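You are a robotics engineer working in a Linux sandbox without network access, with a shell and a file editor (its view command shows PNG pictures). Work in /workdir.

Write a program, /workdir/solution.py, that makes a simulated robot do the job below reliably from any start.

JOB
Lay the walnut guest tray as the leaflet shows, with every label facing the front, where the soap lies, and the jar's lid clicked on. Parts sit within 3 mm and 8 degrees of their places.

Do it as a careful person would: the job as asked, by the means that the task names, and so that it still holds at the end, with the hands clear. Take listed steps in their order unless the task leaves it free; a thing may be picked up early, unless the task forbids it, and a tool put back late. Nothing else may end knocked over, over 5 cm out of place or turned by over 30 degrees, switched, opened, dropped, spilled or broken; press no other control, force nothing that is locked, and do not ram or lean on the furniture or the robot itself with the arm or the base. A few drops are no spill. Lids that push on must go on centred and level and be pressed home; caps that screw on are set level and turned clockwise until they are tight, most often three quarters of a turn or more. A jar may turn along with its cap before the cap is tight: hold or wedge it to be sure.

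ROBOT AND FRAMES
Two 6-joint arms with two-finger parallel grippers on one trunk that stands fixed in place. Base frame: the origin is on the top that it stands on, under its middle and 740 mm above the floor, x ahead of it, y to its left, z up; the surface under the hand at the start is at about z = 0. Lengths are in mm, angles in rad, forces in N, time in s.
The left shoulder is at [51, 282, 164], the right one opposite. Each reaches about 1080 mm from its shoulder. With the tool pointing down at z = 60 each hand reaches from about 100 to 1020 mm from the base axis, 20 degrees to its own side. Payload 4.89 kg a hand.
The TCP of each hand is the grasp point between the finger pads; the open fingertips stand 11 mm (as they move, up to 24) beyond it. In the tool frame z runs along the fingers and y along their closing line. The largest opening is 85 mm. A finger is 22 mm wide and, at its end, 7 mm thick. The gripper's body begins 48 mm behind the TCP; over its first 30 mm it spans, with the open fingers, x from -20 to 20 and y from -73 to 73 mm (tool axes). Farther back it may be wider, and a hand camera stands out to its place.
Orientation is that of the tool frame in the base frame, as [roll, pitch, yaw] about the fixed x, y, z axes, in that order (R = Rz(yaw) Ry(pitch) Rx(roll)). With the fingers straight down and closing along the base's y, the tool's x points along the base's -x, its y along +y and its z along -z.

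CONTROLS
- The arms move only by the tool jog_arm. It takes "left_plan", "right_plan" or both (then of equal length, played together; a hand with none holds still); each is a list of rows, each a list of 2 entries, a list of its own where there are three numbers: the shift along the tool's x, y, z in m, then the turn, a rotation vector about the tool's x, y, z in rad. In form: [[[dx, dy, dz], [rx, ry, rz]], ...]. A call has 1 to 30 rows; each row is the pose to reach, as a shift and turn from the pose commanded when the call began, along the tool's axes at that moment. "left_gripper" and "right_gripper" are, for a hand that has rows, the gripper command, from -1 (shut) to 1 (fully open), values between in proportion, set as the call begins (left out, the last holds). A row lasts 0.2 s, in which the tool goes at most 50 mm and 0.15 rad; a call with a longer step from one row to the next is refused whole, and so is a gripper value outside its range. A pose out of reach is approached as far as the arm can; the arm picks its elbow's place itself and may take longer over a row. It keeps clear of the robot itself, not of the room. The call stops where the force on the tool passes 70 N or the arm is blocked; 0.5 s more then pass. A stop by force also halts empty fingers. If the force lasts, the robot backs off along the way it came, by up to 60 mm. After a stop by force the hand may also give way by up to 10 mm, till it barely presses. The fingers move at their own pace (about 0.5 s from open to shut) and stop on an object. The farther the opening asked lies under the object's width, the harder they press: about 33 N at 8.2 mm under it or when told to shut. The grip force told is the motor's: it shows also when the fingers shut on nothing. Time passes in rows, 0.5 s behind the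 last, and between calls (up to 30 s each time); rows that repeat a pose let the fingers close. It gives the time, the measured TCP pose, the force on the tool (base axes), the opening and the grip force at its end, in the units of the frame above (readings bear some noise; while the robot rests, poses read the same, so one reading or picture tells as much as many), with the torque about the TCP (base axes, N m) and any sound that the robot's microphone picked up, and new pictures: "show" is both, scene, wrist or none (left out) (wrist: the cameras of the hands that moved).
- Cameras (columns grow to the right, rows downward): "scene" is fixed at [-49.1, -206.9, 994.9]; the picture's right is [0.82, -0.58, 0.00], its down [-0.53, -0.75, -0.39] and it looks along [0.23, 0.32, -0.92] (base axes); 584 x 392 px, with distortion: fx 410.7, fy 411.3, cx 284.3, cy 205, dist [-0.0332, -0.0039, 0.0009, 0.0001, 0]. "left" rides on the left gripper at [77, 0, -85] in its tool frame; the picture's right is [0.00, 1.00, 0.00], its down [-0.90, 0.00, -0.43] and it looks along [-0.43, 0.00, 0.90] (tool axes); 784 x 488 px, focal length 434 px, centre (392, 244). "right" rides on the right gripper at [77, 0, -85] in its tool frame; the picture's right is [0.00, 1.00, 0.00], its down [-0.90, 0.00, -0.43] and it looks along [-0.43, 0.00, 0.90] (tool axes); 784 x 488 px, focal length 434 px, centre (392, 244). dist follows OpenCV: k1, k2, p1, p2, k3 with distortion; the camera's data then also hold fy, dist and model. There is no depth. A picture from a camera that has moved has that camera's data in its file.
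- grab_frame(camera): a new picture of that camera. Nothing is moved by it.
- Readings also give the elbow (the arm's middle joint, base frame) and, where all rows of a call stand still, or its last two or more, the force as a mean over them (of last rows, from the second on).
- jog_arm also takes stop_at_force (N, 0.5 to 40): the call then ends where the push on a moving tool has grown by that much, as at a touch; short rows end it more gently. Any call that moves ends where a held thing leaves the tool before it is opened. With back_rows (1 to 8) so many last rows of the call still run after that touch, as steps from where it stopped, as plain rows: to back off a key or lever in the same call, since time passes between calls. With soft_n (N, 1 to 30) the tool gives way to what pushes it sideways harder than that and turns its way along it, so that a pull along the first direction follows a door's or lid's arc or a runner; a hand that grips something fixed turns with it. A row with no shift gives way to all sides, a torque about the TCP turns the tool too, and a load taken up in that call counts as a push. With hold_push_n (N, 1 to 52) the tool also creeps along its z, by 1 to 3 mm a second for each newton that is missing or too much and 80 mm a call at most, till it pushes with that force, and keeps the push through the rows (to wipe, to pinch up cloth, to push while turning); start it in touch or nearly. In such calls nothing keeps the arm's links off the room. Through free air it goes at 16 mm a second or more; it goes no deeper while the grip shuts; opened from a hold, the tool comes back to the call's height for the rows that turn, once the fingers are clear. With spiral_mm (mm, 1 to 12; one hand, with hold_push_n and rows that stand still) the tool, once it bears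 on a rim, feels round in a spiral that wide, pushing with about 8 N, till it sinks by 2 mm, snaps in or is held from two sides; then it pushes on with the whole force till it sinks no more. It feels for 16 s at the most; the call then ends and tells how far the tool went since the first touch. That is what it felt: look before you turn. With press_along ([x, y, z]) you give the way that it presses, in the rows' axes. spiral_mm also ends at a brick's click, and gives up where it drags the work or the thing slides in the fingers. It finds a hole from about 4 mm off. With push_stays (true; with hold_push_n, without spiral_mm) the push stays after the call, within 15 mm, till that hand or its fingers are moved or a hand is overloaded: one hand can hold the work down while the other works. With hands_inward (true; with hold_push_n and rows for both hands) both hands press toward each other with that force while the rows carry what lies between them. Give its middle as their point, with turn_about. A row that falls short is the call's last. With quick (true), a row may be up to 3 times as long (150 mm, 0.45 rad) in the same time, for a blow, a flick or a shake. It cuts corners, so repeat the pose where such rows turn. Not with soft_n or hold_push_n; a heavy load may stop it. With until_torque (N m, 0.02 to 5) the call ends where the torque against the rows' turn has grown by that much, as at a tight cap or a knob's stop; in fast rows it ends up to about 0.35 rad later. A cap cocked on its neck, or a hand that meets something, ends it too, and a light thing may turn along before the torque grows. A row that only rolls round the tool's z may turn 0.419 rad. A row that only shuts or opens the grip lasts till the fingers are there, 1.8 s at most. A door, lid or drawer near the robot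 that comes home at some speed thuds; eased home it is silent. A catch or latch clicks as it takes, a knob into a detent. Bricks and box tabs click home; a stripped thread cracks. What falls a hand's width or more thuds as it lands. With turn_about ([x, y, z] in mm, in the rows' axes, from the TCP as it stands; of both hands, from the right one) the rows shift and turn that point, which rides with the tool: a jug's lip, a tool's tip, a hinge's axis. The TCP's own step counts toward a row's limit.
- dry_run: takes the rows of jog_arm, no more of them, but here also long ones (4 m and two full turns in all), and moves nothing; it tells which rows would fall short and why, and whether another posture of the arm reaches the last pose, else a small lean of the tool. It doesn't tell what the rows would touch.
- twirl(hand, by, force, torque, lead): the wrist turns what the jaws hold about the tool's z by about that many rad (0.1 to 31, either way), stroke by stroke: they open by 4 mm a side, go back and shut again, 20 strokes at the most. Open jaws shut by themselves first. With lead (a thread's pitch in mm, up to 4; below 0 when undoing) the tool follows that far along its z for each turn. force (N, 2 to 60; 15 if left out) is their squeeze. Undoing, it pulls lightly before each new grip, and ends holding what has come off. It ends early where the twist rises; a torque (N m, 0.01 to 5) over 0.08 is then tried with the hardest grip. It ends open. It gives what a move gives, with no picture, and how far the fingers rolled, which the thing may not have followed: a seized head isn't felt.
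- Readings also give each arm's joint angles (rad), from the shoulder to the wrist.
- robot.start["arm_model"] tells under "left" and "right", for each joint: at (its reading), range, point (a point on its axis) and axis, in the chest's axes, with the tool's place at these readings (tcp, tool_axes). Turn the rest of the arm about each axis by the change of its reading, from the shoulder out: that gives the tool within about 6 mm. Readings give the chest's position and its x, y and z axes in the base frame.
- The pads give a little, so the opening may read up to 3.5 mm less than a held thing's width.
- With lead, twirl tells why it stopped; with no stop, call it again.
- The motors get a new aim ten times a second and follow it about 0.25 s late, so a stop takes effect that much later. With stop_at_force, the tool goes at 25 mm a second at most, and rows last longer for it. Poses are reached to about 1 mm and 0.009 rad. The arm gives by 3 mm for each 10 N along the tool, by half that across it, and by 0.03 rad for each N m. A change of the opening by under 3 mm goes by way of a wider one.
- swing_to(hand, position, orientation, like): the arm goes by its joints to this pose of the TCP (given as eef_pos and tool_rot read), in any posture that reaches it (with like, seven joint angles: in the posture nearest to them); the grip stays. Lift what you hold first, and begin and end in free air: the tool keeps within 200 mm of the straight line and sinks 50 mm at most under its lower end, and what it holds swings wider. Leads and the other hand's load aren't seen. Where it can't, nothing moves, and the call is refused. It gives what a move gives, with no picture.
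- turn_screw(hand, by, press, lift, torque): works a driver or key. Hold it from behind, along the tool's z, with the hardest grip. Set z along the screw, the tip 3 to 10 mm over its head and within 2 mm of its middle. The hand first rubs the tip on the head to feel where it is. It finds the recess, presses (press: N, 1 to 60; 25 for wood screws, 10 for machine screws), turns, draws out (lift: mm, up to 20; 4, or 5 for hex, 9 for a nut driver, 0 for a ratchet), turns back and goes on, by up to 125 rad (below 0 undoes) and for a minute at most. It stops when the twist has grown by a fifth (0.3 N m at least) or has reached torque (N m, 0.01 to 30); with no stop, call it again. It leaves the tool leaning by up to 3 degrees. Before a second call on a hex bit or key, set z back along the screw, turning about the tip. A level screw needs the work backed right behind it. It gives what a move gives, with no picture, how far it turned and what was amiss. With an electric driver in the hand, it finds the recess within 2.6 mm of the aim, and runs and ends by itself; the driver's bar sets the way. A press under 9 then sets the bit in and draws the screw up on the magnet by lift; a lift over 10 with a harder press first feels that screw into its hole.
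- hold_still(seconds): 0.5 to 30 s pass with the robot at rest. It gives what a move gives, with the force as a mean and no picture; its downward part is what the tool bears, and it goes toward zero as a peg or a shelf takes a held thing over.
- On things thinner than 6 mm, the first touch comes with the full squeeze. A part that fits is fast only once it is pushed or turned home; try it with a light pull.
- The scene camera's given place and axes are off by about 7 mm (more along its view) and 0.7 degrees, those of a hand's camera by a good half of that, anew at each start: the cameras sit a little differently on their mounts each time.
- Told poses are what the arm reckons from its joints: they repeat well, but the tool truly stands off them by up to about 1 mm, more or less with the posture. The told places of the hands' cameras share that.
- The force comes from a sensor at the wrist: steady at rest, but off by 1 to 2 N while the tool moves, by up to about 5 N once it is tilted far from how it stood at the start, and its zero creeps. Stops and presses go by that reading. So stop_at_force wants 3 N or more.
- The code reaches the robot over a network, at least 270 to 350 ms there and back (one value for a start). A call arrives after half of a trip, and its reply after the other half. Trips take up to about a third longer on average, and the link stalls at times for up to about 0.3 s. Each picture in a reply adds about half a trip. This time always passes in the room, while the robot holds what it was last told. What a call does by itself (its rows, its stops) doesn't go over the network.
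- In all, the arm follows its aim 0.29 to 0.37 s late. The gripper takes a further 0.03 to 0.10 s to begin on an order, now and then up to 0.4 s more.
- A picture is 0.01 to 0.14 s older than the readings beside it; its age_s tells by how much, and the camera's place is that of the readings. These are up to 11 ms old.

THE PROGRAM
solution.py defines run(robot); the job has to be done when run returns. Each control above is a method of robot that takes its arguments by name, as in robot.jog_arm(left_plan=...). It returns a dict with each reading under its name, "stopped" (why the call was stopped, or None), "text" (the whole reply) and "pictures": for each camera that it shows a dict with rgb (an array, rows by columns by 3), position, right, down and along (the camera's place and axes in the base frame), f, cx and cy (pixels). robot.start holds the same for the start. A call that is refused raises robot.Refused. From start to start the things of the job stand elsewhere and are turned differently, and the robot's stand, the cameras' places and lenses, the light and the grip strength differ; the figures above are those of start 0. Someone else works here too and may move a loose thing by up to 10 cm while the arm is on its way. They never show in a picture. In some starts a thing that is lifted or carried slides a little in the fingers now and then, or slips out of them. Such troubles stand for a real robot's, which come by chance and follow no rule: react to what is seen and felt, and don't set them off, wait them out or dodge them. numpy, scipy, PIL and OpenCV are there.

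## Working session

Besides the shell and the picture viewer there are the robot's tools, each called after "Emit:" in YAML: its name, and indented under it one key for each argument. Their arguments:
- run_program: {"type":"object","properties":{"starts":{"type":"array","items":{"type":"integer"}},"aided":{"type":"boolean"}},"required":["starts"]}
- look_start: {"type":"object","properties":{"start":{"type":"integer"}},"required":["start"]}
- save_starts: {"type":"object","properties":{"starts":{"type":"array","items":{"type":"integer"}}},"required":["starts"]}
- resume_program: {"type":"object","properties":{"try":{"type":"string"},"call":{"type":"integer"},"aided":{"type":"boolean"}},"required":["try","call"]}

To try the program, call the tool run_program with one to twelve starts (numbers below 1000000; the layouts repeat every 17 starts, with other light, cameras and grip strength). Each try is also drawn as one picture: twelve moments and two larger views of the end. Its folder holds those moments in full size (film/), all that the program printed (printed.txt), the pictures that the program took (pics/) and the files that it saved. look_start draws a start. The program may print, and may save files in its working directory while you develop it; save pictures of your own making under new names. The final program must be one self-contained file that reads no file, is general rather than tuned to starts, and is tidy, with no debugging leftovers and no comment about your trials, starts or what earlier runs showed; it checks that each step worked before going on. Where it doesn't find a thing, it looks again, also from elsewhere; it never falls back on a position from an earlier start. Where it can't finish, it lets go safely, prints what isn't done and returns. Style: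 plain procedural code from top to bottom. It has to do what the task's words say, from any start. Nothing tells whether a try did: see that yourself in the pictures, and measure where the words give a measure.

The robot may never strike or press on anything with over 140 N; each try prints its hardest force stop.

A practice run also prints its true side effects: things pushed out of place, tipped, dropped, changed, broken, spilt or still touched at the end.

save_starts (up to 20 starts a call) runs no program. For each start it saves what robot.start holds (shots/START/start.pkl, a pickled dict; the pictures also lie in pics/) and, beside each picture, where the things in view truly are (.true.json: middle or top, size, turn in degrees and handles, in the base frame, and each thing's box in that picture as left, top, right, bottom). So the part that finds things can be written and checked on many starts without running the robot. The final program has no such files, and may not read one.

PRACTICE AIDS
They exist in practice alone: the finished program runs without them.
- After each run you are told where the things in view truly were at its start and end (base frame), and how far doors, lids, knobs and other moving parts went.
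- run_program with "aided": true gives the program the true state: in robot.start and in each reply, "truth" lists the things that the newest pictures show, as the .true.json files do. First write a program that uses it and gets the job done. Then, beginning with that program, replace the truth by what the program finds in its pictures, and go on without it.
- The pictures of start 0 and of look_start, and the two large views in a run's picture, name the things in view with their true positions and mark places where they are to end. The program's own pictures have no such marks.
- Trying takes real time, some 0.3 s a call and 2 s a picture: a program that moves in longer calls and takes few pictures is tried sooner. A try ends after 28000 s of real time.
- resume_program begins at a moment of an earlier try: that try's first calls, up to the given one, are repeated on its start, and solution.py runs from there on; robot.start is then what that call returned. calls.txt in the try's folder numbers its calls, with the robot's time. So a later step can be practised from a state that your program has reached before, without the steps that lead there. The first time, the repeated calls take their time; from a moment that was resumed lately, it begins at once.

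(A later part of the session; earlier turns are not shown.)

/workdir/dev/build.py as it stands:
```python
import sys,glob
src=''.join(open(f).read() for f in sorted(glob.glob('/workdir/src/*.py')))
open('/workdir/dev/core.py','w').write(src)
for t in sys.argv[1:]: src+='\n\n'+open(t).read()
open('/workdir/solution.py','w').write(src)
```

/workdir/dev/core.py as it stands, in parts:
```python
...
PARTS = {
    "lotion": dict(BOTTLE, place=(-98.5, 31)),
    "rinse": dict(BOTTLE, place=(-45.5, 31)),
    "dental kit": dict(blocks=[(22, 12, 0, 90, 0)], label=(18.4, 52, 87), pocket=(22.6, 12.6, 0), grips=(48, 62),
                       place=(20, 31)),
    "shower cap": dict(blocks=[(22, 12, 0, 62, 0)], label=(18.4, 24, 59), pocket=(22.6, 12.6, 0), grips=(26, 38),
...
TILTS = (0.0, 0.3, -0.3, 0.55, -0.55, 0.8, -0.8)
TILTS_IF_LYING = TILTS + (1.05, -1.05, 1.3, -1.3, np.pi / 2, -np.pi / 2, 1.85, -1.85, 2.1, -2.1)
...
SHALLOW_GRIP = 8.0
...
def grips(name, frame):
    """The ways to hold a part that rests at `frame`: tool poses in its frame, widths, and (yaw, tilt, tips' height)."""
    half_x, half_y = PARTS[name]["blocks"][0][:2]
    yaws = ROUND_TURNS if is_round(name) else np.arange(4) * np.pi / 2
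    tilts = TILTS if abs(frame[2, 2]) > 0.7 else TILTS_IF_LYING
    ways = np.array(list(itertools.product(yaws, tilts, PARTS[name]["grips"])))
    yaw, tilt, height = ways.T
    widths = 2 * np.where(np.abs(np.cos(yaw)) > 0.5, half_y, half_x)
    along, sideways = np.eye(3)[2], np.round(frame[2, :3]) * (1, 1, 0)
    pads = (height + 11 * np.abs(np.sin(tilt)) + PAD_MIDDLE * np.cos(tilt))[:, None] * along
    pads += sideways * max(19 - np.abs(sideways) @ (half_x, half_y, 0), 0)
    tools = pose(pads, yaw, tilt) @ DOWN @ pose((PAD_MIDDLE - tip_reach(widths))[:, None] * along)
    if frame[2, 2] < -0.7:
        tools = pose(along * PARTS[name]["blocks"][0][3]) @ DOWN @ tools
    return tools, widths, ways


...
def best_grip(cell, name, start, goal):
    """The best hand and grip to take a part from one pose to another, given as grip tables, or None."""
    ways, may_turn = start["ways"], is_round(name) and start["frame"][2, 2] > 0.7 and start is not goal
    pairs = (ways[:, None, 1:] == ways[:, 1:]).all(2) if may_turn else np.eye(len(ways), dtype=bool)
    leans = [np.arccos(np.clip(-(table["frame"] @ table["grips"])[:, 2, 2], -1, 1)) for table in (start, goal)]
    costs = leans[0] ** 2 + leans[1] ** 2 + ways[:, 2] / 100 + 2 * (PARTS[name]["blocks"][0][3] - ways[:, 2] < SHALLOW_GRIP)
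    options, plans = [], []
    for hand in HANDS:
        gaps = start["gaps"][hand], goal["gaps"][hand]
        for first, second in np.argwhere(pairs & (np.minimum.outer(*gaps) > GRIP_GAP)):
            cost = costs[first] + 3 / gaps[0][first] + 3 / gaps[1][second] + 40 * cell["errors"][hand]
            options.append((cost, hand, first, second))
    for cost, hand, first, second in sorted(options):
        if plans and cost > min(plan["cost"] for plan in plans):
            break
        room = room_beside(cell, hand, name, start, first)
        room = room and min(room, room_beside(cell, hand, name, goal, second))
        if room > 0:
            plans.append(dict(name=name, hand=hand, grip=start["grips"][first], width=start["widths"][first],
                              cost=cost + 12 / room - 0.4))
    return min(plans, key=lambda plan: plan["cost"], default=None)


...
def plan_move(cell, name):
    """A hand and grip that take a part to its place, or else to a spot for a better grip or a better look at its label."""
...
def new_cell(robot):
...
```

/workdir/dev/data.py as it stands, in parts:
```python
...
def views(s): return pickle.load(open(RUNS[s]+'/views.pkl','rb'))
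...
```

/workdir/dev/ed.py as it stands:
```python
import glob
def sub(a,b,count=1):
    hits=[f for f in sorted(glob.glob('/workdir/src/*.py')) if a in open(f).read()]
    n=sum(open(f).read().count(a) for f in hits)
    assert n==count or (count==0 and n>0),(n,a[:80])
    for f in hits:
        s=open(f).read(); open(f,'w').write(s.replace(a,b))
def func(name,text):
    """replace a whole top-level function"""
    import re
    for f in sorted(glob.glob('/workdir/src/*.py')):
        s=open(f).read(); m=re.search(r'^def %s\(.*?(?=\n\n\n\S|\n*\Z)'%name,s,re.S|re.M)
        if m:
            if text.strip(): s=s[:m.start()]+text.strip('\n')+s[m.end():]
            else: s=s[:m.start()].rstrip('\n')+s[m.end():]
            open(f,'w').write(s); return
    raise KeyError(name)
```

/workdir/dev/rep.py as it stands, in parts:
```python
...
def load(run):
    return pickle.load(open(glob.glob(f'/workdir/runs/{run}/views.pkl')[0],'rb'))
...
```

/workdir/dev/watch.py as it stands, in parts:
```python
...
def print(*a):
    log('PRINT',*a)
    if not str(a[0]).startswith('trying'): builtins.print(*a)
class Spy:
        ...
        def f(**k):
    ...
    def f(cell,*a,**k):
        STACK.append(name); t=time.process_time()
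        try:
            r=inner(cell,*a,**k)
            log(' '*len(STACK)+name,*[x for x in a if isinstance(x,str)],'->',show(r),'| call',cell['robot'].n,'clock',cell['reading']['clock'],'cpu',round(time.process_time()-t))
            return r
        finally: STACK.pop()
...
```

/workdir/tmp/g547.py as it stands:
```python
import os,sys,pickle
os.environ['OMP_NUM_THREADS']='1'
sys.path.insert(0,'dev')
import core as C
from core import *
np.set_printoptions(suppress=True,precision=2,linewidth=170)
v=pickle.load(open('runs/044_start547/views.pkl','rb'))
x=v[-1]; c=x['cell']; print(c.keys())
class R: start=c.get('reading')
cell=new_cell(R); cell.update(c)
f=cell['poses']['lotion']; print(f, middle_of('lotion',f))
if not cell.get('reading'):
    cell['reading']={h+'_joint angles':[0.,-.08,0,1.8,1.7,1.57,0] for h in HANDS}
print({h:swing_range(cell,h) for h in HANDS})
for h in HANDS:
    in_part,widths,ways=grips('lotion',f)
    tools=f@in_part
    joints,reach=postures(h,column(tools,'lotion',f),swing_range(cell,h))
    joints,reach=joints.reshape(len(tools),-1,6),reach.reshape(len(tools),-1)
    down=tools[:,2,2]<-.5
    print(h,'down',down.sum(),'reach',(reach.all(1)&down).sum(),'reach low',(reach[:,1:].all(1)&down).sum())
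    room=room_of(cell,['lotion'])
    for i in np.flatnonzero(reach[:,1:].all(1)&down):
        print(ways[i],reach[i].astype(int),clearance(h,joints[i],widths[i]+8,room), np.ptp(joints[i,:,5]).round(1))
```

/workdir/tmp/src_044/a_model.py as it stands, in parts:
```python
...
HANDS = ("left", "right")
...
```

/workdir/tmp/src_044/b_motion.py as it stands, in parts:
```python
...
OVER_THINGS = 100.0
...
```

```bash
cd /workdir && python - <<'E'
s=open('tmp/g547.py').read()
s=s.replace("""    cell['reading']={h+'_joint angles':[0.,-.08,0,1.8,1.7,1.57,0] for h in HANDS}""","""    cell['reading']=pickle.load(open('shots/3/start.pkl','rb')); cell['unseen']=np.zeros((0,3)); cell['floor']=OVER_THINGS""")
open('tmp/g547.py','w').write(s)
E
timeout 100 python tmp/g547.py | head -120; sed -n 60,85p src/a_model.py; grep -n "^PEDESTALS\|^MAST" -A3 src/*.py
```

```text
dict_keys(['errors', 'poses', 'doubts', 'last seen', 'held', 'fallen', 'examined', 'placed'])
[[ -0.04   0.99  -0.11 -19.64]
 [ -0.     0.11   0.99 270.48]
 [  1.     0.04  -0.    15.72]
 [  0.     0.     0.     1.  ]] [-23.24 303.28  15.69]
{'left': (np.float64(-2.85), np.float64(2.85)), 'right': (np.float64(-2.85), np.float64(2.85))}
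left down 28 reach 2 reach low 2
[ 0.   2.1 36. ] [1 1 1 1 1] [-11.55 -11.14 -27.49 -33.38 -34.37] 0.0
[ 0.   2.1 46. ] [1 1 1 1 1] [-21.44 -18.91 -37.07 -43.86 -45.02] 0.0
right down 28 reach 14 reach low 14
[ 0.    1.57 36.  ] [1 1 1 1 1] [-17.46 -20.6  -20.6  -20.6  -22.9 ] 0.0
[ 0.    1.57 46.  ] [1 1 1 1 1] [-26.53 -26.53 -26.53 -26.53 -31.22] 0.0
[ 0.    1.85 36.  ] [1 1 1 1 1] [  1.72  -9.39  -9.39  -9.39 -11.07] 0.0
[ 0.    1.85 46.  ] [1 1 1 1 1] [ -6.77 -13.37 -13.37 -15.53 -19.76] 0.0
[ 0.   2.1 36. ] [1 1 1 1 1] [11.08  5.82 -1.92 -1.92 -1.92] 0.0
[ 0.   2.1 46. ] [1 1 1 1 1] [ 3.52 -0.29 -9.48 -9.48 -9.48] 0.0
[ 3.14 -1.3  36.  ] [1 1 1 1 1] [-40.03 -40.03 -40.03 -40.03 -40.03] 0.0
[ 3.14 -1.3  46.  ] [1 1 1 1 1] [-48.31 -48.31 -48.31 -48.31 -48.31] 0.0
[ 3.14 -1.57 36.  ] [1 1 1 1 1] [-17.46 -17.46 -17.46 -18.57 -22.9 ] 0.0
[ 3.14 -1.57 46.  ] [1 1 1 1 1] [-26.53 -26.53 -26.53 -26.53 -31.22] 0.0
[ 3.14 -1.85 36.  ] [1 1 1 1 1] [  1.92   1.92  -4.84  -7.76 -11.07] 0.0
[ 3.14 -1.85 46.  ] [1 1 1 1 1] [ -6.77  -6.77 -12.61 -15.53 -19.76] 0.0
[ 3.14 -2.1  36.  ] [1 1 1 1 1] [11.08  5.82 -1.92 -1.92 -1.92] 0.0
[ 3.14 -2.1  46.  ] [1 1 1 1 1] [ 3.52 -0.29 -9.48 -9.48 -9.48] 0.0


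class Trouble(Exception):
    """A step did not work."""


def pose(place=(0, 0, 0), yaw=0.0, pitch=0.0, roll=0.0):
    """Poses from places and angles about z, y and x; the arguments broadcast."""
    place = np.asarray(place, float)
    angles = np.stack(np.broadcast_arrays(roll, pitch, yaw, place[..., 0])[:3], -1)
    out = np.zeros(angles.shape[:-1] + (4, 4))
    out[..., :3, :3] = Rotation.from_euler("xyz", angles.reshape(-1, 3)).as_matrix().reshape(out[..., :3, :3].shape)
    out[..., :3, 3] = place
    out[..., 3, 3] = 1
    return out


def nudge(change):
    """The pose of a shift followed by a rotation vector."""
    out = pose(change[:3])
    out[:3, :3] = Rotation.from_rotvec(change[3:]).as_matrix()
    return out


def change_of(frame):
    """The shift and rotation vector of a pose."""
src/a_model.py:185:MAST = [solid(pose(), (50, 50, 0, 45, 50)), solid(pose(), (43, 43, 45, 86, 43)),
src/a_model.py-186-        solid(pose((-10, 0, 0)), (86, 26, 85, 107, 6)), solid(pose((-79, 0, 0)), (35, 35, 85, 120, 35)),
src/a_model.py-187-        rod((0, 0, 107), (-150, 0, 770), 17), solid(pose((-150, 0, 0)), (70, 90, 740, 900, 0))]
src/a_model.py:188:PEDESTALS = {hand: [solid(pose(SHOULDER * MIRROR[hand][:3] * (1, 1, 0)), block)
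src/a_model.py-189-                    for block in ((76, 76, 0, 60, 76), (63, 63, 60, 235, 63))] for hand in HANDS}
src/a_model.py-190-ENVELOPE = [solid(pose((x, y, 0)), (half_x, half_y, 0, 2000, 0)) for x, y, half_x, half_y in (
src/a_model.py-191-    (740, 0, 100, 900), (-430, 0, 100, 900), (0, 845, 900, 100), (0, -845, 900, 100))]
```

```bash
cd /workdir && python - <<'E'
import sys
sys.path.insert(0,'dev')
from ed import *
sub('''    tilts = TILTS if abs(frame[2, 2]) > 0.7 else TILTS_IF_LYING
    ways = np.array(list(itertools.product(yaws, tilts, PARTS[name]["grips"])))
''','''    tilts, heights = TILTS, PARTS[name]["grips"]
    if abs(frame[2, 2]) <= 0.7:
        tilts, heights = TILTS_IF_LYING, heights + (heights[0] / 2,)
    ways = np.array(list(itertools.product(yaws, tilts, heights)))
''')
sub('''    costs = leans[0] ** 2 + leans[1] ** 2 + ways[:, 2] / 100 + 2 * (PARTS[name]["blocks"][0][3] - ways[:, 2] < SHALLOW_GRIP)
''','''    near_an_end = (PARTS[name]["blocks"][0][3] - ways[:, 2] < SHALLOW_GRIP) | (ways[:, 2] < PARTS[name]["grips"][0])
    costs = leans[0] ** 2 + leans[1] ** 2 + ways[:, 2] / 100 + 2 * near_an_end
''')
E
python dev/build.py && cat > tmp/g547b.py <<'E'
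import os,sys,pickle,time
os.environ['OMP_NUM_THREADS']='1'
sys.path.insert(0,'dev')
import core as C
from core import *
np.set_printoptions(suppress=True,precision=2,linewidth=170)
v=pickle.load(open('runs/044_start547/views.pkl','rb'))
for k in (41,-1):
    c=v[k]['cell']
    class R: start=pickle.load(open('shots/3/start.pkl','rb'))
    cell=new_cell(R); cell.update(c); cell['unseen']=np.zeros((0,3)); cell['floor']=OVER_THINGS
    cell['stood']=[f[:2,3] for f in v[13]['cell']['poses'].values()]
    t=time.time()
    for _ in range(3):
        p=plan_move(cell,'lotion')
        print(k,p and (p['hand'],round(p['cost'],2),p.get('spot',np.zeros((4,4)))[:3,2:].T.ravel()),round(time.time()-t,1))
        if not p or 'spot' not in p: break
        cell['poses']['lotion']=p['spot']
E
timeout 120 python tmp/g547b.py; sed -n 120,200p dev/sim.py; nproc
```

```text
41 ('right', np.float64(3.41), array([  0.5 ,  -0.87,   0.  ,  -1.5 , 243.58,  15.  ])) 36.7
41 ('left', np.float64(3.44), array([  0.,   0.,   1.,  15., 215.,   0.])) 41.6
41 ('right', np.float64(0.75), array([0., 0., 0., 0., 0., 0.])) 42.3
-1 ('right', np.float64(3.41), array([  1.,  -0.,   0., 297., 230.,  15.])) 29.9
-1 ('left', np.float64(3.46), array([  0.,   0.,   1., 330., 230.,   0.])) 33.7
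-1 ('left', np.float64(0.88), array([0., 0., 0., 0., 0., 0.])) 34.3
    C.solve_mount=lambda cell,views:(np.eye(4),R.T['tray'],np.zeros(len(views)))
    C.calibrate_on_fingers=lambda cell,view:cell['errors'].update({view['camera']:ON_FINGERS})
    C.print=lambda *a:R.notes.append(' '.join(map(str,a)).replace('trying again: ',''))
_nc=C.new_cell; _plan=C.plan_move; _clear=C.plan_clearing
def one(s,verbose=False,hook=None):
    R=Robot(*layout(s)); R.hook=hook; patch(R); plans=[]
    def plan(cell,n,*a,**k):
        t=time.process_time(); p=_plan(cell,n,*a,**k); t=time.process_time()-t
        plans.append(n[:2]+':'+('NONE' if p is None else f"{p['hand'][0]}{p['cost']:.1f}{'s' if 'spot' in p else ''}"+(f"@{p['spot'][0,3]:.0f},{p['spot'][1,3]:.0f}" if 'spot' in p else ''))+(f'({t:.0f}s)' if t>5 else '')); return p
    C.plan_move=plan
    def nc(r): R.cell=_nc(r); return R.cell
    C.new_cell=nc
    def clear(cell,n):
        t=time.process_time(); p=_clear(cell,n); plans.append('CLEAR:'+(p['name'][:2] if p else 'NONE')+f'({time.process_time()-t:.0f}s)'); return p
    C.plan_clearing=clear
    try: C.run(R)
    except Exception as e: R.notes.append(traceback.format_exc()[-600:] if str(e)!='cap' else 'CAP')
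    import itertools
    sq=lambda l:[k+(f'*{n}' if n>1 else '') for k,g in itertools.groupby(l) for n in [len(list(g))]]
    pickle.dump(R.carries,open(f'/workdir/tmp/carry_{s}.pkl','wb'))
    for n,h,p,tags in R.carries:
        p=np.array(p)
        if len(p) and (p[:,2].max()>230 or p[:,0].min()<-60 or p[:,0].max()>400 or 'UP' in tags): R.notes.append(f"{n[:2]}/{h[0]} z{p[:,2].max():.0f} x{p[:,0].min():.0f}..{p[:,0].max():.0f} y{np.abs(p[:,1]).max():.0f} {','.join(tags)}")
    R.notes+=['WRONGLABEL '+n for n in PARTS if 'label' in PARTS[n] and R.T[n][:3,1]@R.T['tray'][:3,1]<.9]
    o=[n for i,n in enumerate(R.order) if n not in R.order[:i]]
    return f"{s} {'ok' if o==list(PARTS) else 'ORDER '+''.join(n[:2] for n in R.order)} calls {R.n} views {R.views} cpu {time.process_time()-R.t0:.0f} "+' '.join(sq(plans))[:200]+' | '+'; '.join(sq([n for n in R.notes if 'is laid' not in n]))[:600]
if __name__=='__main__':
    from multiprocessing import Pool
    for r in Pool(2).imap_unordered(one,eval(sys.argv[1])): builtins.print(r,flush=True)
2
```

```bash
cd /workdir && cp -r src tmp/src_045 && cat src/*.py | cmp - solution.py && echo same && awk 'length>132' solution.py | wc -l && python - <<'E'
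import ast,re,collections
s=open('solution.py').read(); t=ast.parse(s)
used=collections.Counter(n.id for n in ast.walk(t) if isinstance(n,ast.Name) and isinstance(n.ctx,ast.Load))
top=[n.name for n in t.body if isinstance(n,(ast.FunctionDef,ast.ClassDef))]+[x.id for n in t.body if isinstance(n,ast.Assign) for a in n.targets for x in ast.walk(a) if isinstance(x,ast.Name)]
print('unused',[n for n in top if not used[n]])
for f in ast.walk(t):
    if isinstance(f,ast.FunctionDef):
        l={n.id for n in ast.walk(f) if isinstance(n,ast.Name) and isinstance(n.ctx,ast.Load)}
        st={n.id for n in ast.walk(f) if isinstance(n,ast.Name) and isinstance(n.ctx,ast.Store)}|{a.arg for a in f.args.args}
        if st-l-{'_'}: print(f.name,st-l-{'_'})
print(re.findall(r'.*(?:open\(|truth|imwrite|pickle|print\().*',s))
print([l for l in s.splitlines() if '#' in l])
E
md5sum solution.py; timeout 200 python dev/sim.py "[0,7]"
```

```text
same
0
unused ['run']
['            print("while recovering:", trouble)', '            print("trying again:", trouble)', '        print("stopping:", trouble)', '    print("Not done: " + "; ".join(undone) if undone else "The guest tray is laid.")']
['# ---------------------------------------------------------------------------------- the things', "# A block is (half x, half y, bottom, top, corner radius) and a label (half width, bottom, top).  A part's", '# pocket (half x, half y, corner radius) lies at its place in the tray; grips are heights of the fingertips.', '# ---------------------------------------------------------------------------------- the robot', '# ---------------------------------------------------------------------------------- the room', '# ---------------------------------------------------------------------------------- moving', '#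 ---------------------------------------------------------------------------------- cameras', "# A camera's error for each mm of range, by what it has been calibrated on.", '# ---------------------------------------------------------------------------------- seeing edges and colours', "# Colours against the counter's, as log(red / green) and log(blue / green): the middle, the spread, how the", '# second goes with the first, and the range of log brightness.', '# An edge without a colour may yet be known to be brighter or darker inside than outside.', '# ---------------------------------------------------------------------------------- finding things', '# ---------------------------------------------------------------------------------- looking about', '# ---------------------------------------------------------------------------------- choosing grips', '# ---------------------------------------------------------------------------------- handling']
e6ea5dd40a4e019e725a636d504d1f50  solution.py
7 ok calls 308 views 69 cpu 75 lo:r1.0*2 ri:r1.5*2 de:r2.3*2 sh:l0.8*2 so:r2.3s@255,-70*2 so:l1.2 ja:r0.8*2 li:l1.6*2 | 
0 ok calls 302 views 68 cpu 76 lo:r0.8*2 ri:r0.8*2 de:r0.9*2 sh:l0.8*2 so:r2.4s@285,-40*2 so:l1.2 ja:r0.8*2 li:l1.6*2 | 
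```

Emit:
run_program:
  starts: [600,601,602,603,604,605,606,607,608,609,610,611]
  aided: false

```text
start 600: the program ran to its end; ended at 862 s after 357 calls; force stops 0; side effects: none; picture: runs/045_start600/film.png
truly, at the start (base frame, mm): walnut guest tray middle [135.0, -121.0, 11.0], turned -97.0 degrees; body lotion bottle middle [283.0, 259.0, 41.0], turned 156.0 degrees; dental kit carton middle [169.0, 97.0, 49.0], turned -112.0 degrees; shower cap carton middle [264.0, 80.0, 31.0], turned 150.0 degrees; wrapped face soap middle [98.0, 249.0, 19.0], turned 37.0 degrees; cotton pad jar middle [110.0, 180.0, 27.0], turned -84.0 degrees; bamboo jar lid middle [105.0, 65.0, 13.0], turned 141.0 degrees; guest tray leaflet middle [496.0, 3.0, 133.0], turned -90.0 degrees; white supply tray middle [143.0, 194.0, 7.0], turned -84.0 degrees
truly, at the end (base frame, mm): walnut guest tray middle [135.0, -120.0, 11.0], turned -97.0 degrees; body lotion bottle middle [177.0, -26.0, 47.0], turned -97.0 degrees; mouth rinse bottle middle [171.0, -78.0, 47.0], turned -97.0 degrees; dental kit carton middle [163.0, -144.0, 51.0], turned -97.0 degrees; shower cap carton middle [155.0, -213.0, 37.0], turned -97.0 degrees; wrapped face soap middle [98.0, -170.0, 21.0], turned -97.0 degrees; cotton pad jar middle [116.0, -46.0, 29.0], turned -111.0 degrees; bamboo jar lid middle [116.0, -46.0, 54.0], turned -119.0 degrees
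The guest tray is laid.

start 601: the program ran to its end; ended at 823 s after 352 calls; force stops 0; side effects: none; picture: runs/045_start601/film.png
truly, at the start (base frame, mm): walnut guest tray middle [175.0, -166.0, 11.0], turned -32.0 degrees; body lotion bottle middle [-54.0, 203.0, 41.0], turned -66.0 degrees; mouth rinse bottle middle [371.0, 243.0, 41.0], turned -155.0 degrees; dental kit carton middle [312.0, 159.0, 45.0], turned 19.0 degrees; shower cap carton middle [214.0, 198.0, 35.0], turned 171.0 degrees; cotton pad jar middle [124.0, 167.0, 27.0], turned -94.0 degrees; bamboo jar lid middle [118.0, 77.0, 13.0], turned -94.0 degrees; guest tray leaflet middle [478.0, -81.0, 133.0], turned -98.0 degrees
truly, at the end (base frame, mm): walnut guest tray middle [173.0, -167.0, 11.0], turned -31.0 degrees; body lotion bottle middle [106.0, -90.0, 47.0], turned -31.0 degrees; mouth rinse bottle middle [151.0, -116.0, 47.0], turned -31.0 degrees; dental kit carton middle [206.0, -151.0, 51.0], turned -32.0 degrees; shower cap carton middle [266.0, -187.0, 37.0], turned -31.0 degrees; wrapped face soap middle [204.0, -221.0, 21.0], turned -31.0 degrees; cotton pad jar middle [98.0, -155.0, 29.0], turned 157.0 degrees; bamboo jar lid middle [99.0, -156.0, 55.0], turned 51.0 degrees
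The guest tray is laid.

start 602: the program ran to its end; ended at 1069 s after 430 calls; force stops 0; side effects: none; picture: runs/045_start602/film.png
truly, at the start (base frame, mm): walnut guest tray middle [178.0, -223.0, 11.0], turned 141.0 degrees; body lotion bottle middle [59.0, 194.0, 41.0], turned 143.0 degrees; mouth rinse bottle middle [281.0, 51.0, 41.0], turned -62.0 degrees; dental kit carton middle [-26.0, 259.0, 45.0], turned 113.0 degrees; shower cap carton middle [323.0, 225.0, 31.0], turned -5.0 degrees; wrapped face soap middle [143.0, 293.0, 19.0], turned 109.0 degrees; cotton pad jar middle [126.0, 180.0, 27.0], turned -90.0 degrees; bamboo jar lid middle [133.0, 108.0, 13.0], turned -131.0 degrees; guest tray leaflet middle [472.0, -100.0, 133.0], turned -97.0 degrees
truly, at the end (base frame, mm): walnut guest tray middle [178.0, -225.0, 11.0], turned 141.0 degrees; body lotion bottle middle [234.0, -311.0, 47.0], turned 140.0 degrees; mouth rinse bottle middle [193.0, -277.0, 47.0], turned 141.0 degrees; dental kit carton middle [143.0, -236.0, 51.0], turned 141.0 degrees; shower cap carton middle [87.0, -192.0, 37.0], turned 141.0 degrees; wrapped face soap middle [154.0, -166.0, 21.0], turned 141.0 degrees; cotton pad jar middle [250.0, -247.0, 29.0], turned 2.0 degrees; bamboo jar lid middle [250.0, -247.0, 54.0], turned 39.0 degrees
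trying again: the dental kit slipped out of the fingers
trying again: the jar slipped out of the fingers
The guest tray is laid.

start 603: the program ran to its end; ended at 867 s after 351 calls; force stops 0; side effects: none; picture: runs/045_start603/film.png
truly, at the start (base frame, mm): walnut guest tray middle [143.0, -151.0, 11.0], turned -96.0 degrees; body lotion bottle middle [-35.0, 142.0, 41.0], turned -158.0 degrees; mouth rinse bottle middle [270.0, -51.0, 41.0], turned -22.0 degrees; dental kit carton middle [249.0, 136.0, 45.0], turned 10.0 degrees; shower cap carton middle [359.0, 211.0, 31.0], turned 105.0 degrees; wrapped face soap middle [105.0, 262.0, 19.0], turned -89.0 degrees; cotton pad jar middle [109.0, 157.0, 27.0], turned -89.0 degrees; bamboo jar lid middle [111.0, 67.0, 13.0], turned -89.0 degrees; guest tray leaflet middle [461.0, -105.0, 133.0], turned -82.0 degrees
truly, at the end (base frame, mm): walnut guest tray middle [143.0, -151.0, 11.0], turned -96.0 degrees; body lotion bottle middle [184.0, -57.0, 47.0], turned -96.0 degrees; mouth rinse bottle middle [178.0, -109.0, 47.0], turned -96.0 degrees; dental kit carton middle [171.0, -174.0, 51.0], turned -96.0 degrees; shower cap carton middle [165.0, -243.0, 37.0], turned -96.0 degrees; wrapped face soap middle [106.0, -202.0, 21.0], turned -97.0 degrees; cotton pad jar middle [124.0, -78.0, 29.0], turned 84.0 degrees; bamboo jar lid middle [124.0, -78.0, 54.0], turned 144.0 degrees
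The guest tray is laid.

start 604: the program ran to its end; ended at 1171 s after 451 calls; force stops 0; side effects: none; picture: runs/045_start604/film.png
truly, at the start (base frame, mm): walnut guest tray middle [205.0, -193.0, 11.0], turned -10.0 degrees; body lotion bottle middle [380.0, 258.0, 41.0], turned 142.0 degrees; mouth rinse bottle middle [209.0, 215.0, 45.0], turned 166.0 degrees; dental kit carton middle [50.0, 173.0, 45.0], turned 112.0 degrees; shower cap carton middle [181.0, -38.0, 31.0], turned -117.0 degrees; wrapped face soap middle [136.0, 282.0, 19.0], turned -92.0 degrees; cotton pad jar middle [134.0, 177.0, 27.0], turned -92.0 degrees; bamboo jar lid middle [140.0, 103.0, 13.0], turned 94.0 degrees; guest tray leaflet middle [509.0, -53.0, 133.0], turned -89.0 degrees; white supply tray middle [169.0, 186.0, 7.0], turned -92.0 degrees
truly, at the end (base frame, mm): walnut guest tray middle [203.0, -190.0, 11.0], turned -10.0 degrees; body lotion bottle middle [113.0, -142.0, 47.0], turned -10.0 degrees; mouth rinse bottle middle [165.0, -151.0, 47.0], turned -11.0 degrees; dental kit carton middle [229.0, -164.0, 51.0], turned -10.0 degrees; shower cap carton middle [297.0, -175.0, 37.0], turned -10.0 degrees; wrapped face soap middle [253.0, -230.0, 21.0], turned -10.0 degrees; cotton pad jar middle [129.0, -205.0, 29.0], turned -127.0 degrees; bamboo jar lid middle [129.0, -205.0, 54.0], turned -121.0 degrees
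trying again: the rinse has been moved
trying again: the jar has been moved
trying again: the lid has been moved
The guest tray is laid.

start 605: the program ran to its end; ended at 946 s after 407 calls; force stops 0; side effects: none; picture: runs/045_start605/film.png
truly, at the start (base frame, mm): walnut guest tray middle [128.0, -107.0, 11.0], turned -89.0 degrees; body lotion bottle middle [28.0, 127.0, 41.0], turned -35.0 degrees; mouth rinse bottle middle [356.0, 88.0, 41.0], turned 143.0 degrees; dental kit carton middle [-37.0, 108.0, 45.0], turned 49.0 degrees; shower cap carton middle [283.0, -123.0, 31.0], turned 89.0 degrees; wrapped face soap middle [124.0, 285.0, 19.0], turned -90.0 degrees; cotton pad jar middle [109.0, 198.0, 27.0], turned 153.0 degrees; bamboo jar lid middle [126.0, 90.0, 13.0], turned -90.0 degrees; guest tray leaflet middle [497.0, -126.0, 133.0], turned -91.0 degrees
truly, at the end (base frame, mm): walnut guest tray middle [128.0, -107.0, 11.0], turned -89.0 degrees; body lotion bottle middle [157.0, -8.0, 47.0], turned -89.0 degrees; mouth rinse bottle middle [159.0, -61.0, 47.0], turned -89.0 degrees; dental kit carton middle [159.0, -126.0, 51.0], turned -89.0 degrees; shower cap carton middle [161.0, -195.0, 37.0], turned -89.0 degrees; wrapped face soap middle [99.0, -163.0, 21.0], turned -89.0 degrees; cotton pad jar middle [99.0, -36.0, 29.0], turned -39.0 degrees; bamboo jar lid middle [99.0, -36.0, 55.0], turned -28.0 degrees
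trying again: the soap slipped out of the fingers
trying again: the soap slipped out of the fingers
The guest tray is laid.

start 606: the program ran to its end; ended at 719 s after 312 calls; force stops 0; side effects: none; picture: runs/045_start606/film.png
truly, at the start (base frame, mm): walnut guest tray middle [150.0, -143.0, 11.0], turned -85.0 degrees; body lotion bottle middle [87.0, 98.0, 41.0], turned -6.0 degrees; mouth rinse bottle middle [258.0, -30.0, 41.0], turned 164.0 degrees; dental kit carton middle [-7.0, 298.0, 45.0], turned 38.0 degrees; shower cap carton middle [272.0, 370.0, 31.0], turned 31.0 degrees; wrapped face soap middle [212.0, 243.0, 19.0], turned -88.0 degrees; cotton pad jar middle [217.0, 145.0, 27.0], turned -173.0 degrees; bamboo jar lid middle [212.0, 71.0, 13.0], turned 37.0 degrees; guest tray leaflet middle [478.0, -62.0, 133.0], turned -81.0 degrees
truly, at the end (base frame, mm): walnut guest tray middle [150.0, -143.0, 11.0], turned -85.0 degrees; body lotion bottle middle [172.0, -42.0, 47.0], turned -85.0 degrees; mouth rinse bottle middle [177.0, -96.0, 47.0], turned -85.0 degrees; dental kit carton middle [182.0, -160.0, 51.0], turned -85.0 degrees; shower cap carton middle [188.0, -230.0, 37.0], turned -85.0 degrees; wrapped face soap middle [124.0, -200.0, 21.0], turned -85.0 degrees; cotton pad jar middle [115.0, -75.0, 29.0], turned 149.0 degrees; bamboo jar lid middle [115.0, -75.0, 54.0], turned -150.0 degrees
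The guest tray is laid.

start 607: the program ran to its end; ended at 881 s after 363 calls; force stops 0; side effects: none; picture: runs/045_start607/film.png
truly, at the start (base frame, mm): walnut guest tray middle [168.0, 119.0, 11.0], turned 84.0 degrees; body lotion bottle middle [90.0, -117.0, 45.0], turned 2.0 degrees; mouth rinse bottle middle [43.0, 164.0, 41.0], turned -16.0 degrees; dental kit carton middle [334.0, -273.0, 45.0], turned -83.0 degrees; shower cap carton middle [-3.0, -211.0, 31.0], turned 0.0 degrees; wrapped face soap middle [176.0, -285.0, 19.0], turned 90.0 degrees; cotton pad jar middle [155.0, -177.0, 27.0], turned 87.0 degrees; bamboo jar lid middle [174.0, -90.0, 13.0], turned 90.0 degrees
truly, at the end (base frame, mm): walnut guest tray middle [167.0, 119.0, 11.0], turned 84.0 degrees; body lotion bottle middle [127.0, 24.0, 47.0], turned 84.0 degrees; mouth rinse bottle middle [132.0, 77.0, 47.0], turned 84.0 degrees; dental kit carton middle [138.0, 141.0, 51.0], turned 85.0 degrees; shower cap carton middle [146.0, 211.0, 37.0], turned 84.0 degrees; wrapped face soap middle [203.0, 171.0, 21.0], turned 85.0 degrees; cotton pad jar middle [189.0, 46.0, 29.0], turned -157.0 degrees; bamboo jar lid middle [189.0, 46.0, 54.0], turned 108.0 degrees
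trying again: the dental kit slipped out of the fingers
The guest tray is laid.

start 608: the program ran to its end; ended at 824 s after 345 calls; force stops 0; side effects: none; picture: runs/045_start608/film.png
truly, at the start (base frame, mm): walnut guest tray middle [108.0, -180.0, 11.0], turned -85.0 degrees; body lotion bottle middle [309.0, 302.0, 41.0], turned 177.0 degrees; mouth rinse bottle middle [385.0, 114.0, 41.0], turned -121.0 degrees; dental kit carton middle [15.0, 116.0, 45.0], turned 156.0 degrees; shower cap carton middle [221.0, -136.0, 31.0], turned 107.0 degrees; wrapped face soap middle [124.0, 235.0, 19.0], turned -90.0 degrees; cotton pad jar middle [134.0, 119.0, 27.0], turned -10.0 degrees; bamboo jar lid middle [126.0, 40.0, 13.0], turned -90.0 degrees; guest tray leaflet middle [421.0, -149.0, 133.0], turned -94.0 degrees
truly, at the end (base frame, mm): walnut guest tray middle [108.0, -179.0, 11.0], turned -85.0 degrees; body lotion bottle middle [130.0, -79.0, 47.0], turned -85.0 degrees; mouth rinse bottle middle [134.0, -131.0, 47.0], turned -85.0 degrees; dental kit carton middle [141.0, -196.0, 51.0], turned -85.0 degrees; shower cap carton middle [147.0, -265.0, 37.0], turned -85.0 degrees; wrapped face soap middle [82.0, -237.0, 21.0], turned -85.0 degrees; cotton pad jar middle [73.0, -110.0, 29.0], turned -27.0 degrees; bamboo jar lid middle [73.0, -110.0, 54.0], turned 36.0 degrees
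The guest tray is laid.

start 609: the program ran to its end; ended at 828 s after 352 calls; force stops 0; side effects: none; picture: runs/045_start609/film.png
truly, at the start (base frame, mm): walnut guest tray middle [150.0, -167.0, 11.0], turned -85.0 degrees; body lotion bottle middle [175.0, 234.0, 45.0], turned -160.0 degrees; dental kit carton middle [306.0, 160.0, 45.0], turned -152.0 degrees; shower cap carton middle [36.0, 116.0, 31.0], turned 1.0 degrees; wrapped face soap middle [124.0, 269.0, 19.0], turned -88.0 degrees; cotton pad jar middle [126.0, 149.0, 27.0], turned 110.0 degrees; bamboo jar lid middle [116.0, 66.0, 13.0], turned -17.0 degrees; guest tray leaflet middle [390.0, -93.0, 133.0], turned -92.0 degrees
truly, at the end (base frame, mm): walnut guest tray middle [150.0, -167.0, 11.0], turned -85.0 degrees; body lotion bottle middle [172.0, -66.0, 47.0], turned -85.0 degrees; mouth rinse bottle middle [176.0, -119.0, 47.0], turned -85.0 degrees; dental kit carton middle [182.0, -185.0, 51.0], turned -85.0 degrees; shower cap carton middle [188.0, -253.0, 37.0], turned -85.0 degrees; wrapped face soap middle [124.0, -225.0, 21.0], turned -85.0 degrees; cotton pad jar middle [116.0, -99.0, 29.0], turned -53.0 degrees; bamboo jar lid middle [116.0, -99.0, 54.0], turned -32.0 degrees
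The guest tray is laid.

start 610: the program ran to its end; ended at 737 s after 336 calls; force stops 0; side effects: none; picture: runs/045_start610/film.png
truly, at the start (base frame, mm): walnut guest tray middle [153.0, -187.0, 11.0], turned 77.0 degrees; body lotion bottle middle [-26.0, 114.0, 41.0], turned -140.0 degrees; mouth rinse bottle middle [197.0, 150.0, 45.0], turned 83.0 degrees; dental kit carton middle [307.0, 119.0, 45.0], turned -58.0 degrees; shower cap carton middle [385.0, 231.0, 31.0], turned 154.0 degrees; cotton pad jar middle [122.0, 175.0, 27.0], turned -89.0 degrees; bamboo jar lid middle [124.0, 85.0, 13.0], turned -89.0 degrees; guest tray leaflet middle [493.0, -49.0, 133.0], turned -95.0 degrees
truly, at the end (base frame, mm): walnut guest tray middle [153.0, -187.0, 11.0], turned 77.0 degrees; body lotion bottle middle [100.0, -276.0, 47.0], turned 76.0 degrees; mouth rinse bottle middle [113.0, -223.0, 47.0], turned 77.0 degrees; dental kit carton middle [127.0, -161.0, 51.0], turned 77.0 degrees; shower cap carton middle [143.0, -91.0, 37.0], turned 77.0 degrees; wrapped face soap middle [196.0, -141.0, 21.0], turned 77.0 degrees; cotton pad jar middle [165.0, -262.0, 29.0], turned -60.0 degrees; bamboo jar lid middle [165.0, -263.0, 55.0], turned -78.0 degrees
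The guest tray is laid.

start 611: the program ran to its end; ended at 906 s after 383 calls; force stops 0; side effects: none; picture: runs/045_start611/film.png
truly, at the start (base frame, mm): walnut guest tray middle [143.0, -154.0, 11.0], turned -92.0 degrees; body lotion bottle middle [372.0, 245.0, 41.0], turned 159.0 degrees; mouth rinse bottle middle [268.0, -123.0, 41.0], turned 121.0 degrees; dental kit carton middle [-34.0, 232.0, 45.0], turned 128.0 degrees; shower cap carton middle [215.0, 378.0, 31.0], turned -135.0 degrees; wrapped face soap middle [124.0, 285.0, 19.0], turned -90.0 degrees; cotton pad jar middle [138.0, 196.0, 27.0], turned 68.0 degrees; bamboo jar lid middle [143.0, 113.0, 13.0], turned 111.0 degrees; guest tray leaflet middle [447.0, -119.0, 133.0], turned -79.0 degrees
truly, at the end (base frame, mm): walnut guest tray middle [143.0, -152.0, 11.0], turned -92.0 degrees; body lotion bottle middle [177.0, -56.0, 47.0], turned -92.0 degrees; mouth rinse bottle middle [175.0, -108.0, 47.0], turned -92.0 degrees; dental kit carton middle [173.0, -173.0, 51.0], turned -92.0 degrees; shower cap carton middle [170.0, -243.0, 37.0], turned -92.0 degrees; wrapped face soap middle [110.0, -206.0, 21.0], turned -92.0 degrees; cotton pad jar middle [118.0, -81.0, 29.0], turned 70.0 degrees; bamboo jar lid middle [118.0, -81.0, 54.0], turned 176.0 degrees
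The guest tray is laid.
```

```bash
cd /workdir && cat > tmp/chk.py <<'E'
import numpy as np
P=[(-98.5,31,47),(-45.5,31,47),(20,31,51),(90,31,37),(55,-31,21),(-71,-28,29),(-71,-28,54.4)]
def chk(s,tray,*parts):
    a=np.radians(tray[2]); R=np.array([[np.cos(a),-np.sin(a)],[np.sin(a),np.cos(a)]])
    e=[np.linalg.norm(np.r_[R.T@(np.array(p[:2])-tray[:2])-q[:2],p[2]-q[2]]) for p,q in zip(parts,P)]
    y=[abs((p[3]-tray[2]+180)%360-180) for p in parts[:5]]
    print(s,'max mm %.1f'%max(e),'max deg',max(y))
if __name__=='__main__':
  chk(600,(135,-120,-97),(177,-26,47,-97),(171,-78,47,-97),(163,-144,51,-97),(155,-213,37,-97),(98,-170,21,-97),(116,-46,29),(116,-46,54))
  chk(601,(173,-167,-31),(106,-90,47,-31),(151,-116,47,-31),(206,-151,51,-32),(266,-187,37,-31),(204,-221,21,-31),(98,-155,29),(99,-156,55))
  chk(602,(178,-225,141),(234,-311,47,140),(193,-277,47,141),(143,-236,51,141),(87,-192,37,141),(154,-166,21,141),(250,-247,29),(250,-247,54))
  chk(603,(143,-151,-96),(184,-57,47,-96),(178,-109,47,-96),(171,-174,51,-96),(165,-243,37,-96),(106,-202,21,-97),(124,-78,29),(124,-78,54))
  chk(604,(203,-190,-10),(113,-142,47,-10),(165,-151,47,-11),(229,-164,51,-10),(297,-175,37,-10),(253,-230,21,-10),(129,-205,29),(129,-205,54))
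  chk(605,(128,-107,-89),(157,-8,47,-89),(159,-61,47,-89),(159,-126,51,-89),(161,-195,37,-89),(99,-163,21,-89),(99,-36,29),(99,-36,55))
  chk(606,(150,-143,-85),(172,-42,47,-85),(177,-96,47,-85),(182,-160,51,-85),(188,-230,37,-85),(124,-200,21,-85),(115,-75,29),(115,-75,54))
  chk(607,(167,119,84),(127,24,47,84),(132,77,47,84),(138,141,51,85),(146,211,37,84),(203,171,21,85),(189,46,29),(189,46,54))
  chk(608,(108,-179,-85),(130,-79,47,-85),(134,-131,47,-85),(141,-196,51,-85),(147,-265,37,-85),(82,-237,21,-85),(73,-110,29),(73,-110,54))
  chk(609,(150,-167,-85),(172,-66,47,-85),(176,-119,47,-85),(182,-185,51,-85),(188,-253,37,-85),(124,-225,21,-85),(116,-99,29),(116,-99,54))
  chk(610,(153,-187,77),(100,-276,47,76),(113,-223,47,77),(127,-161,51,77),(143,-91,37,77),(196,-141,21,77),(165,-262,29),(165,-263,55))
  chk(611,(143,-152,-92),(177,-56,47,-92),(175,-108,47,-92),(173,-173,51,-92),(170,-243,37,-92),(110,-206,21,-92),(118,-81,29),(118,-81,54))
E
python tmp/chk.py; for d in runs/045_*; do echo $d $(grep -ci "snap\|click" $d/calls.txt) $(grep -ci thud $d/calls.txt); done; tail -3 runs/045_start602/calls.txt | cut -c1-300
```

```text
600 max mm 0.9 max deg 0
601 max mm 2.1 max deg 1
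602 max mm 1.6 max deg 1
603 max mm 1.6 max deg 1
604 max mm 1.7 max deg 1
605 max mm 1.5 max deg 0
606 max mm 1.0 max deg 0
607 max mm 1.7 max deg 1
608 max mm 1.2 max deg 0
609 max mm 1.2 max deg 0
610 max mm 1.4 max deg 1
611 max mm 1.4 max deg 0
runs/045_start600 0 0
runs/045_start601 0 0
runs/045_start602 0 0
runs/045_start603 0 0
runs/045_start604 0 0
runs/045_start605 0 0
runs/045_start606 0 0
runs/045_start607 0 0
runs/045_start608 0 0
runs/045_start609 0 0
runs/045_start610 0 0
runs/045_start611 0 0
428 1061.8 s grab_frame
429 1067.1 s jog_arm
430 1069.2 s jog_arm
```

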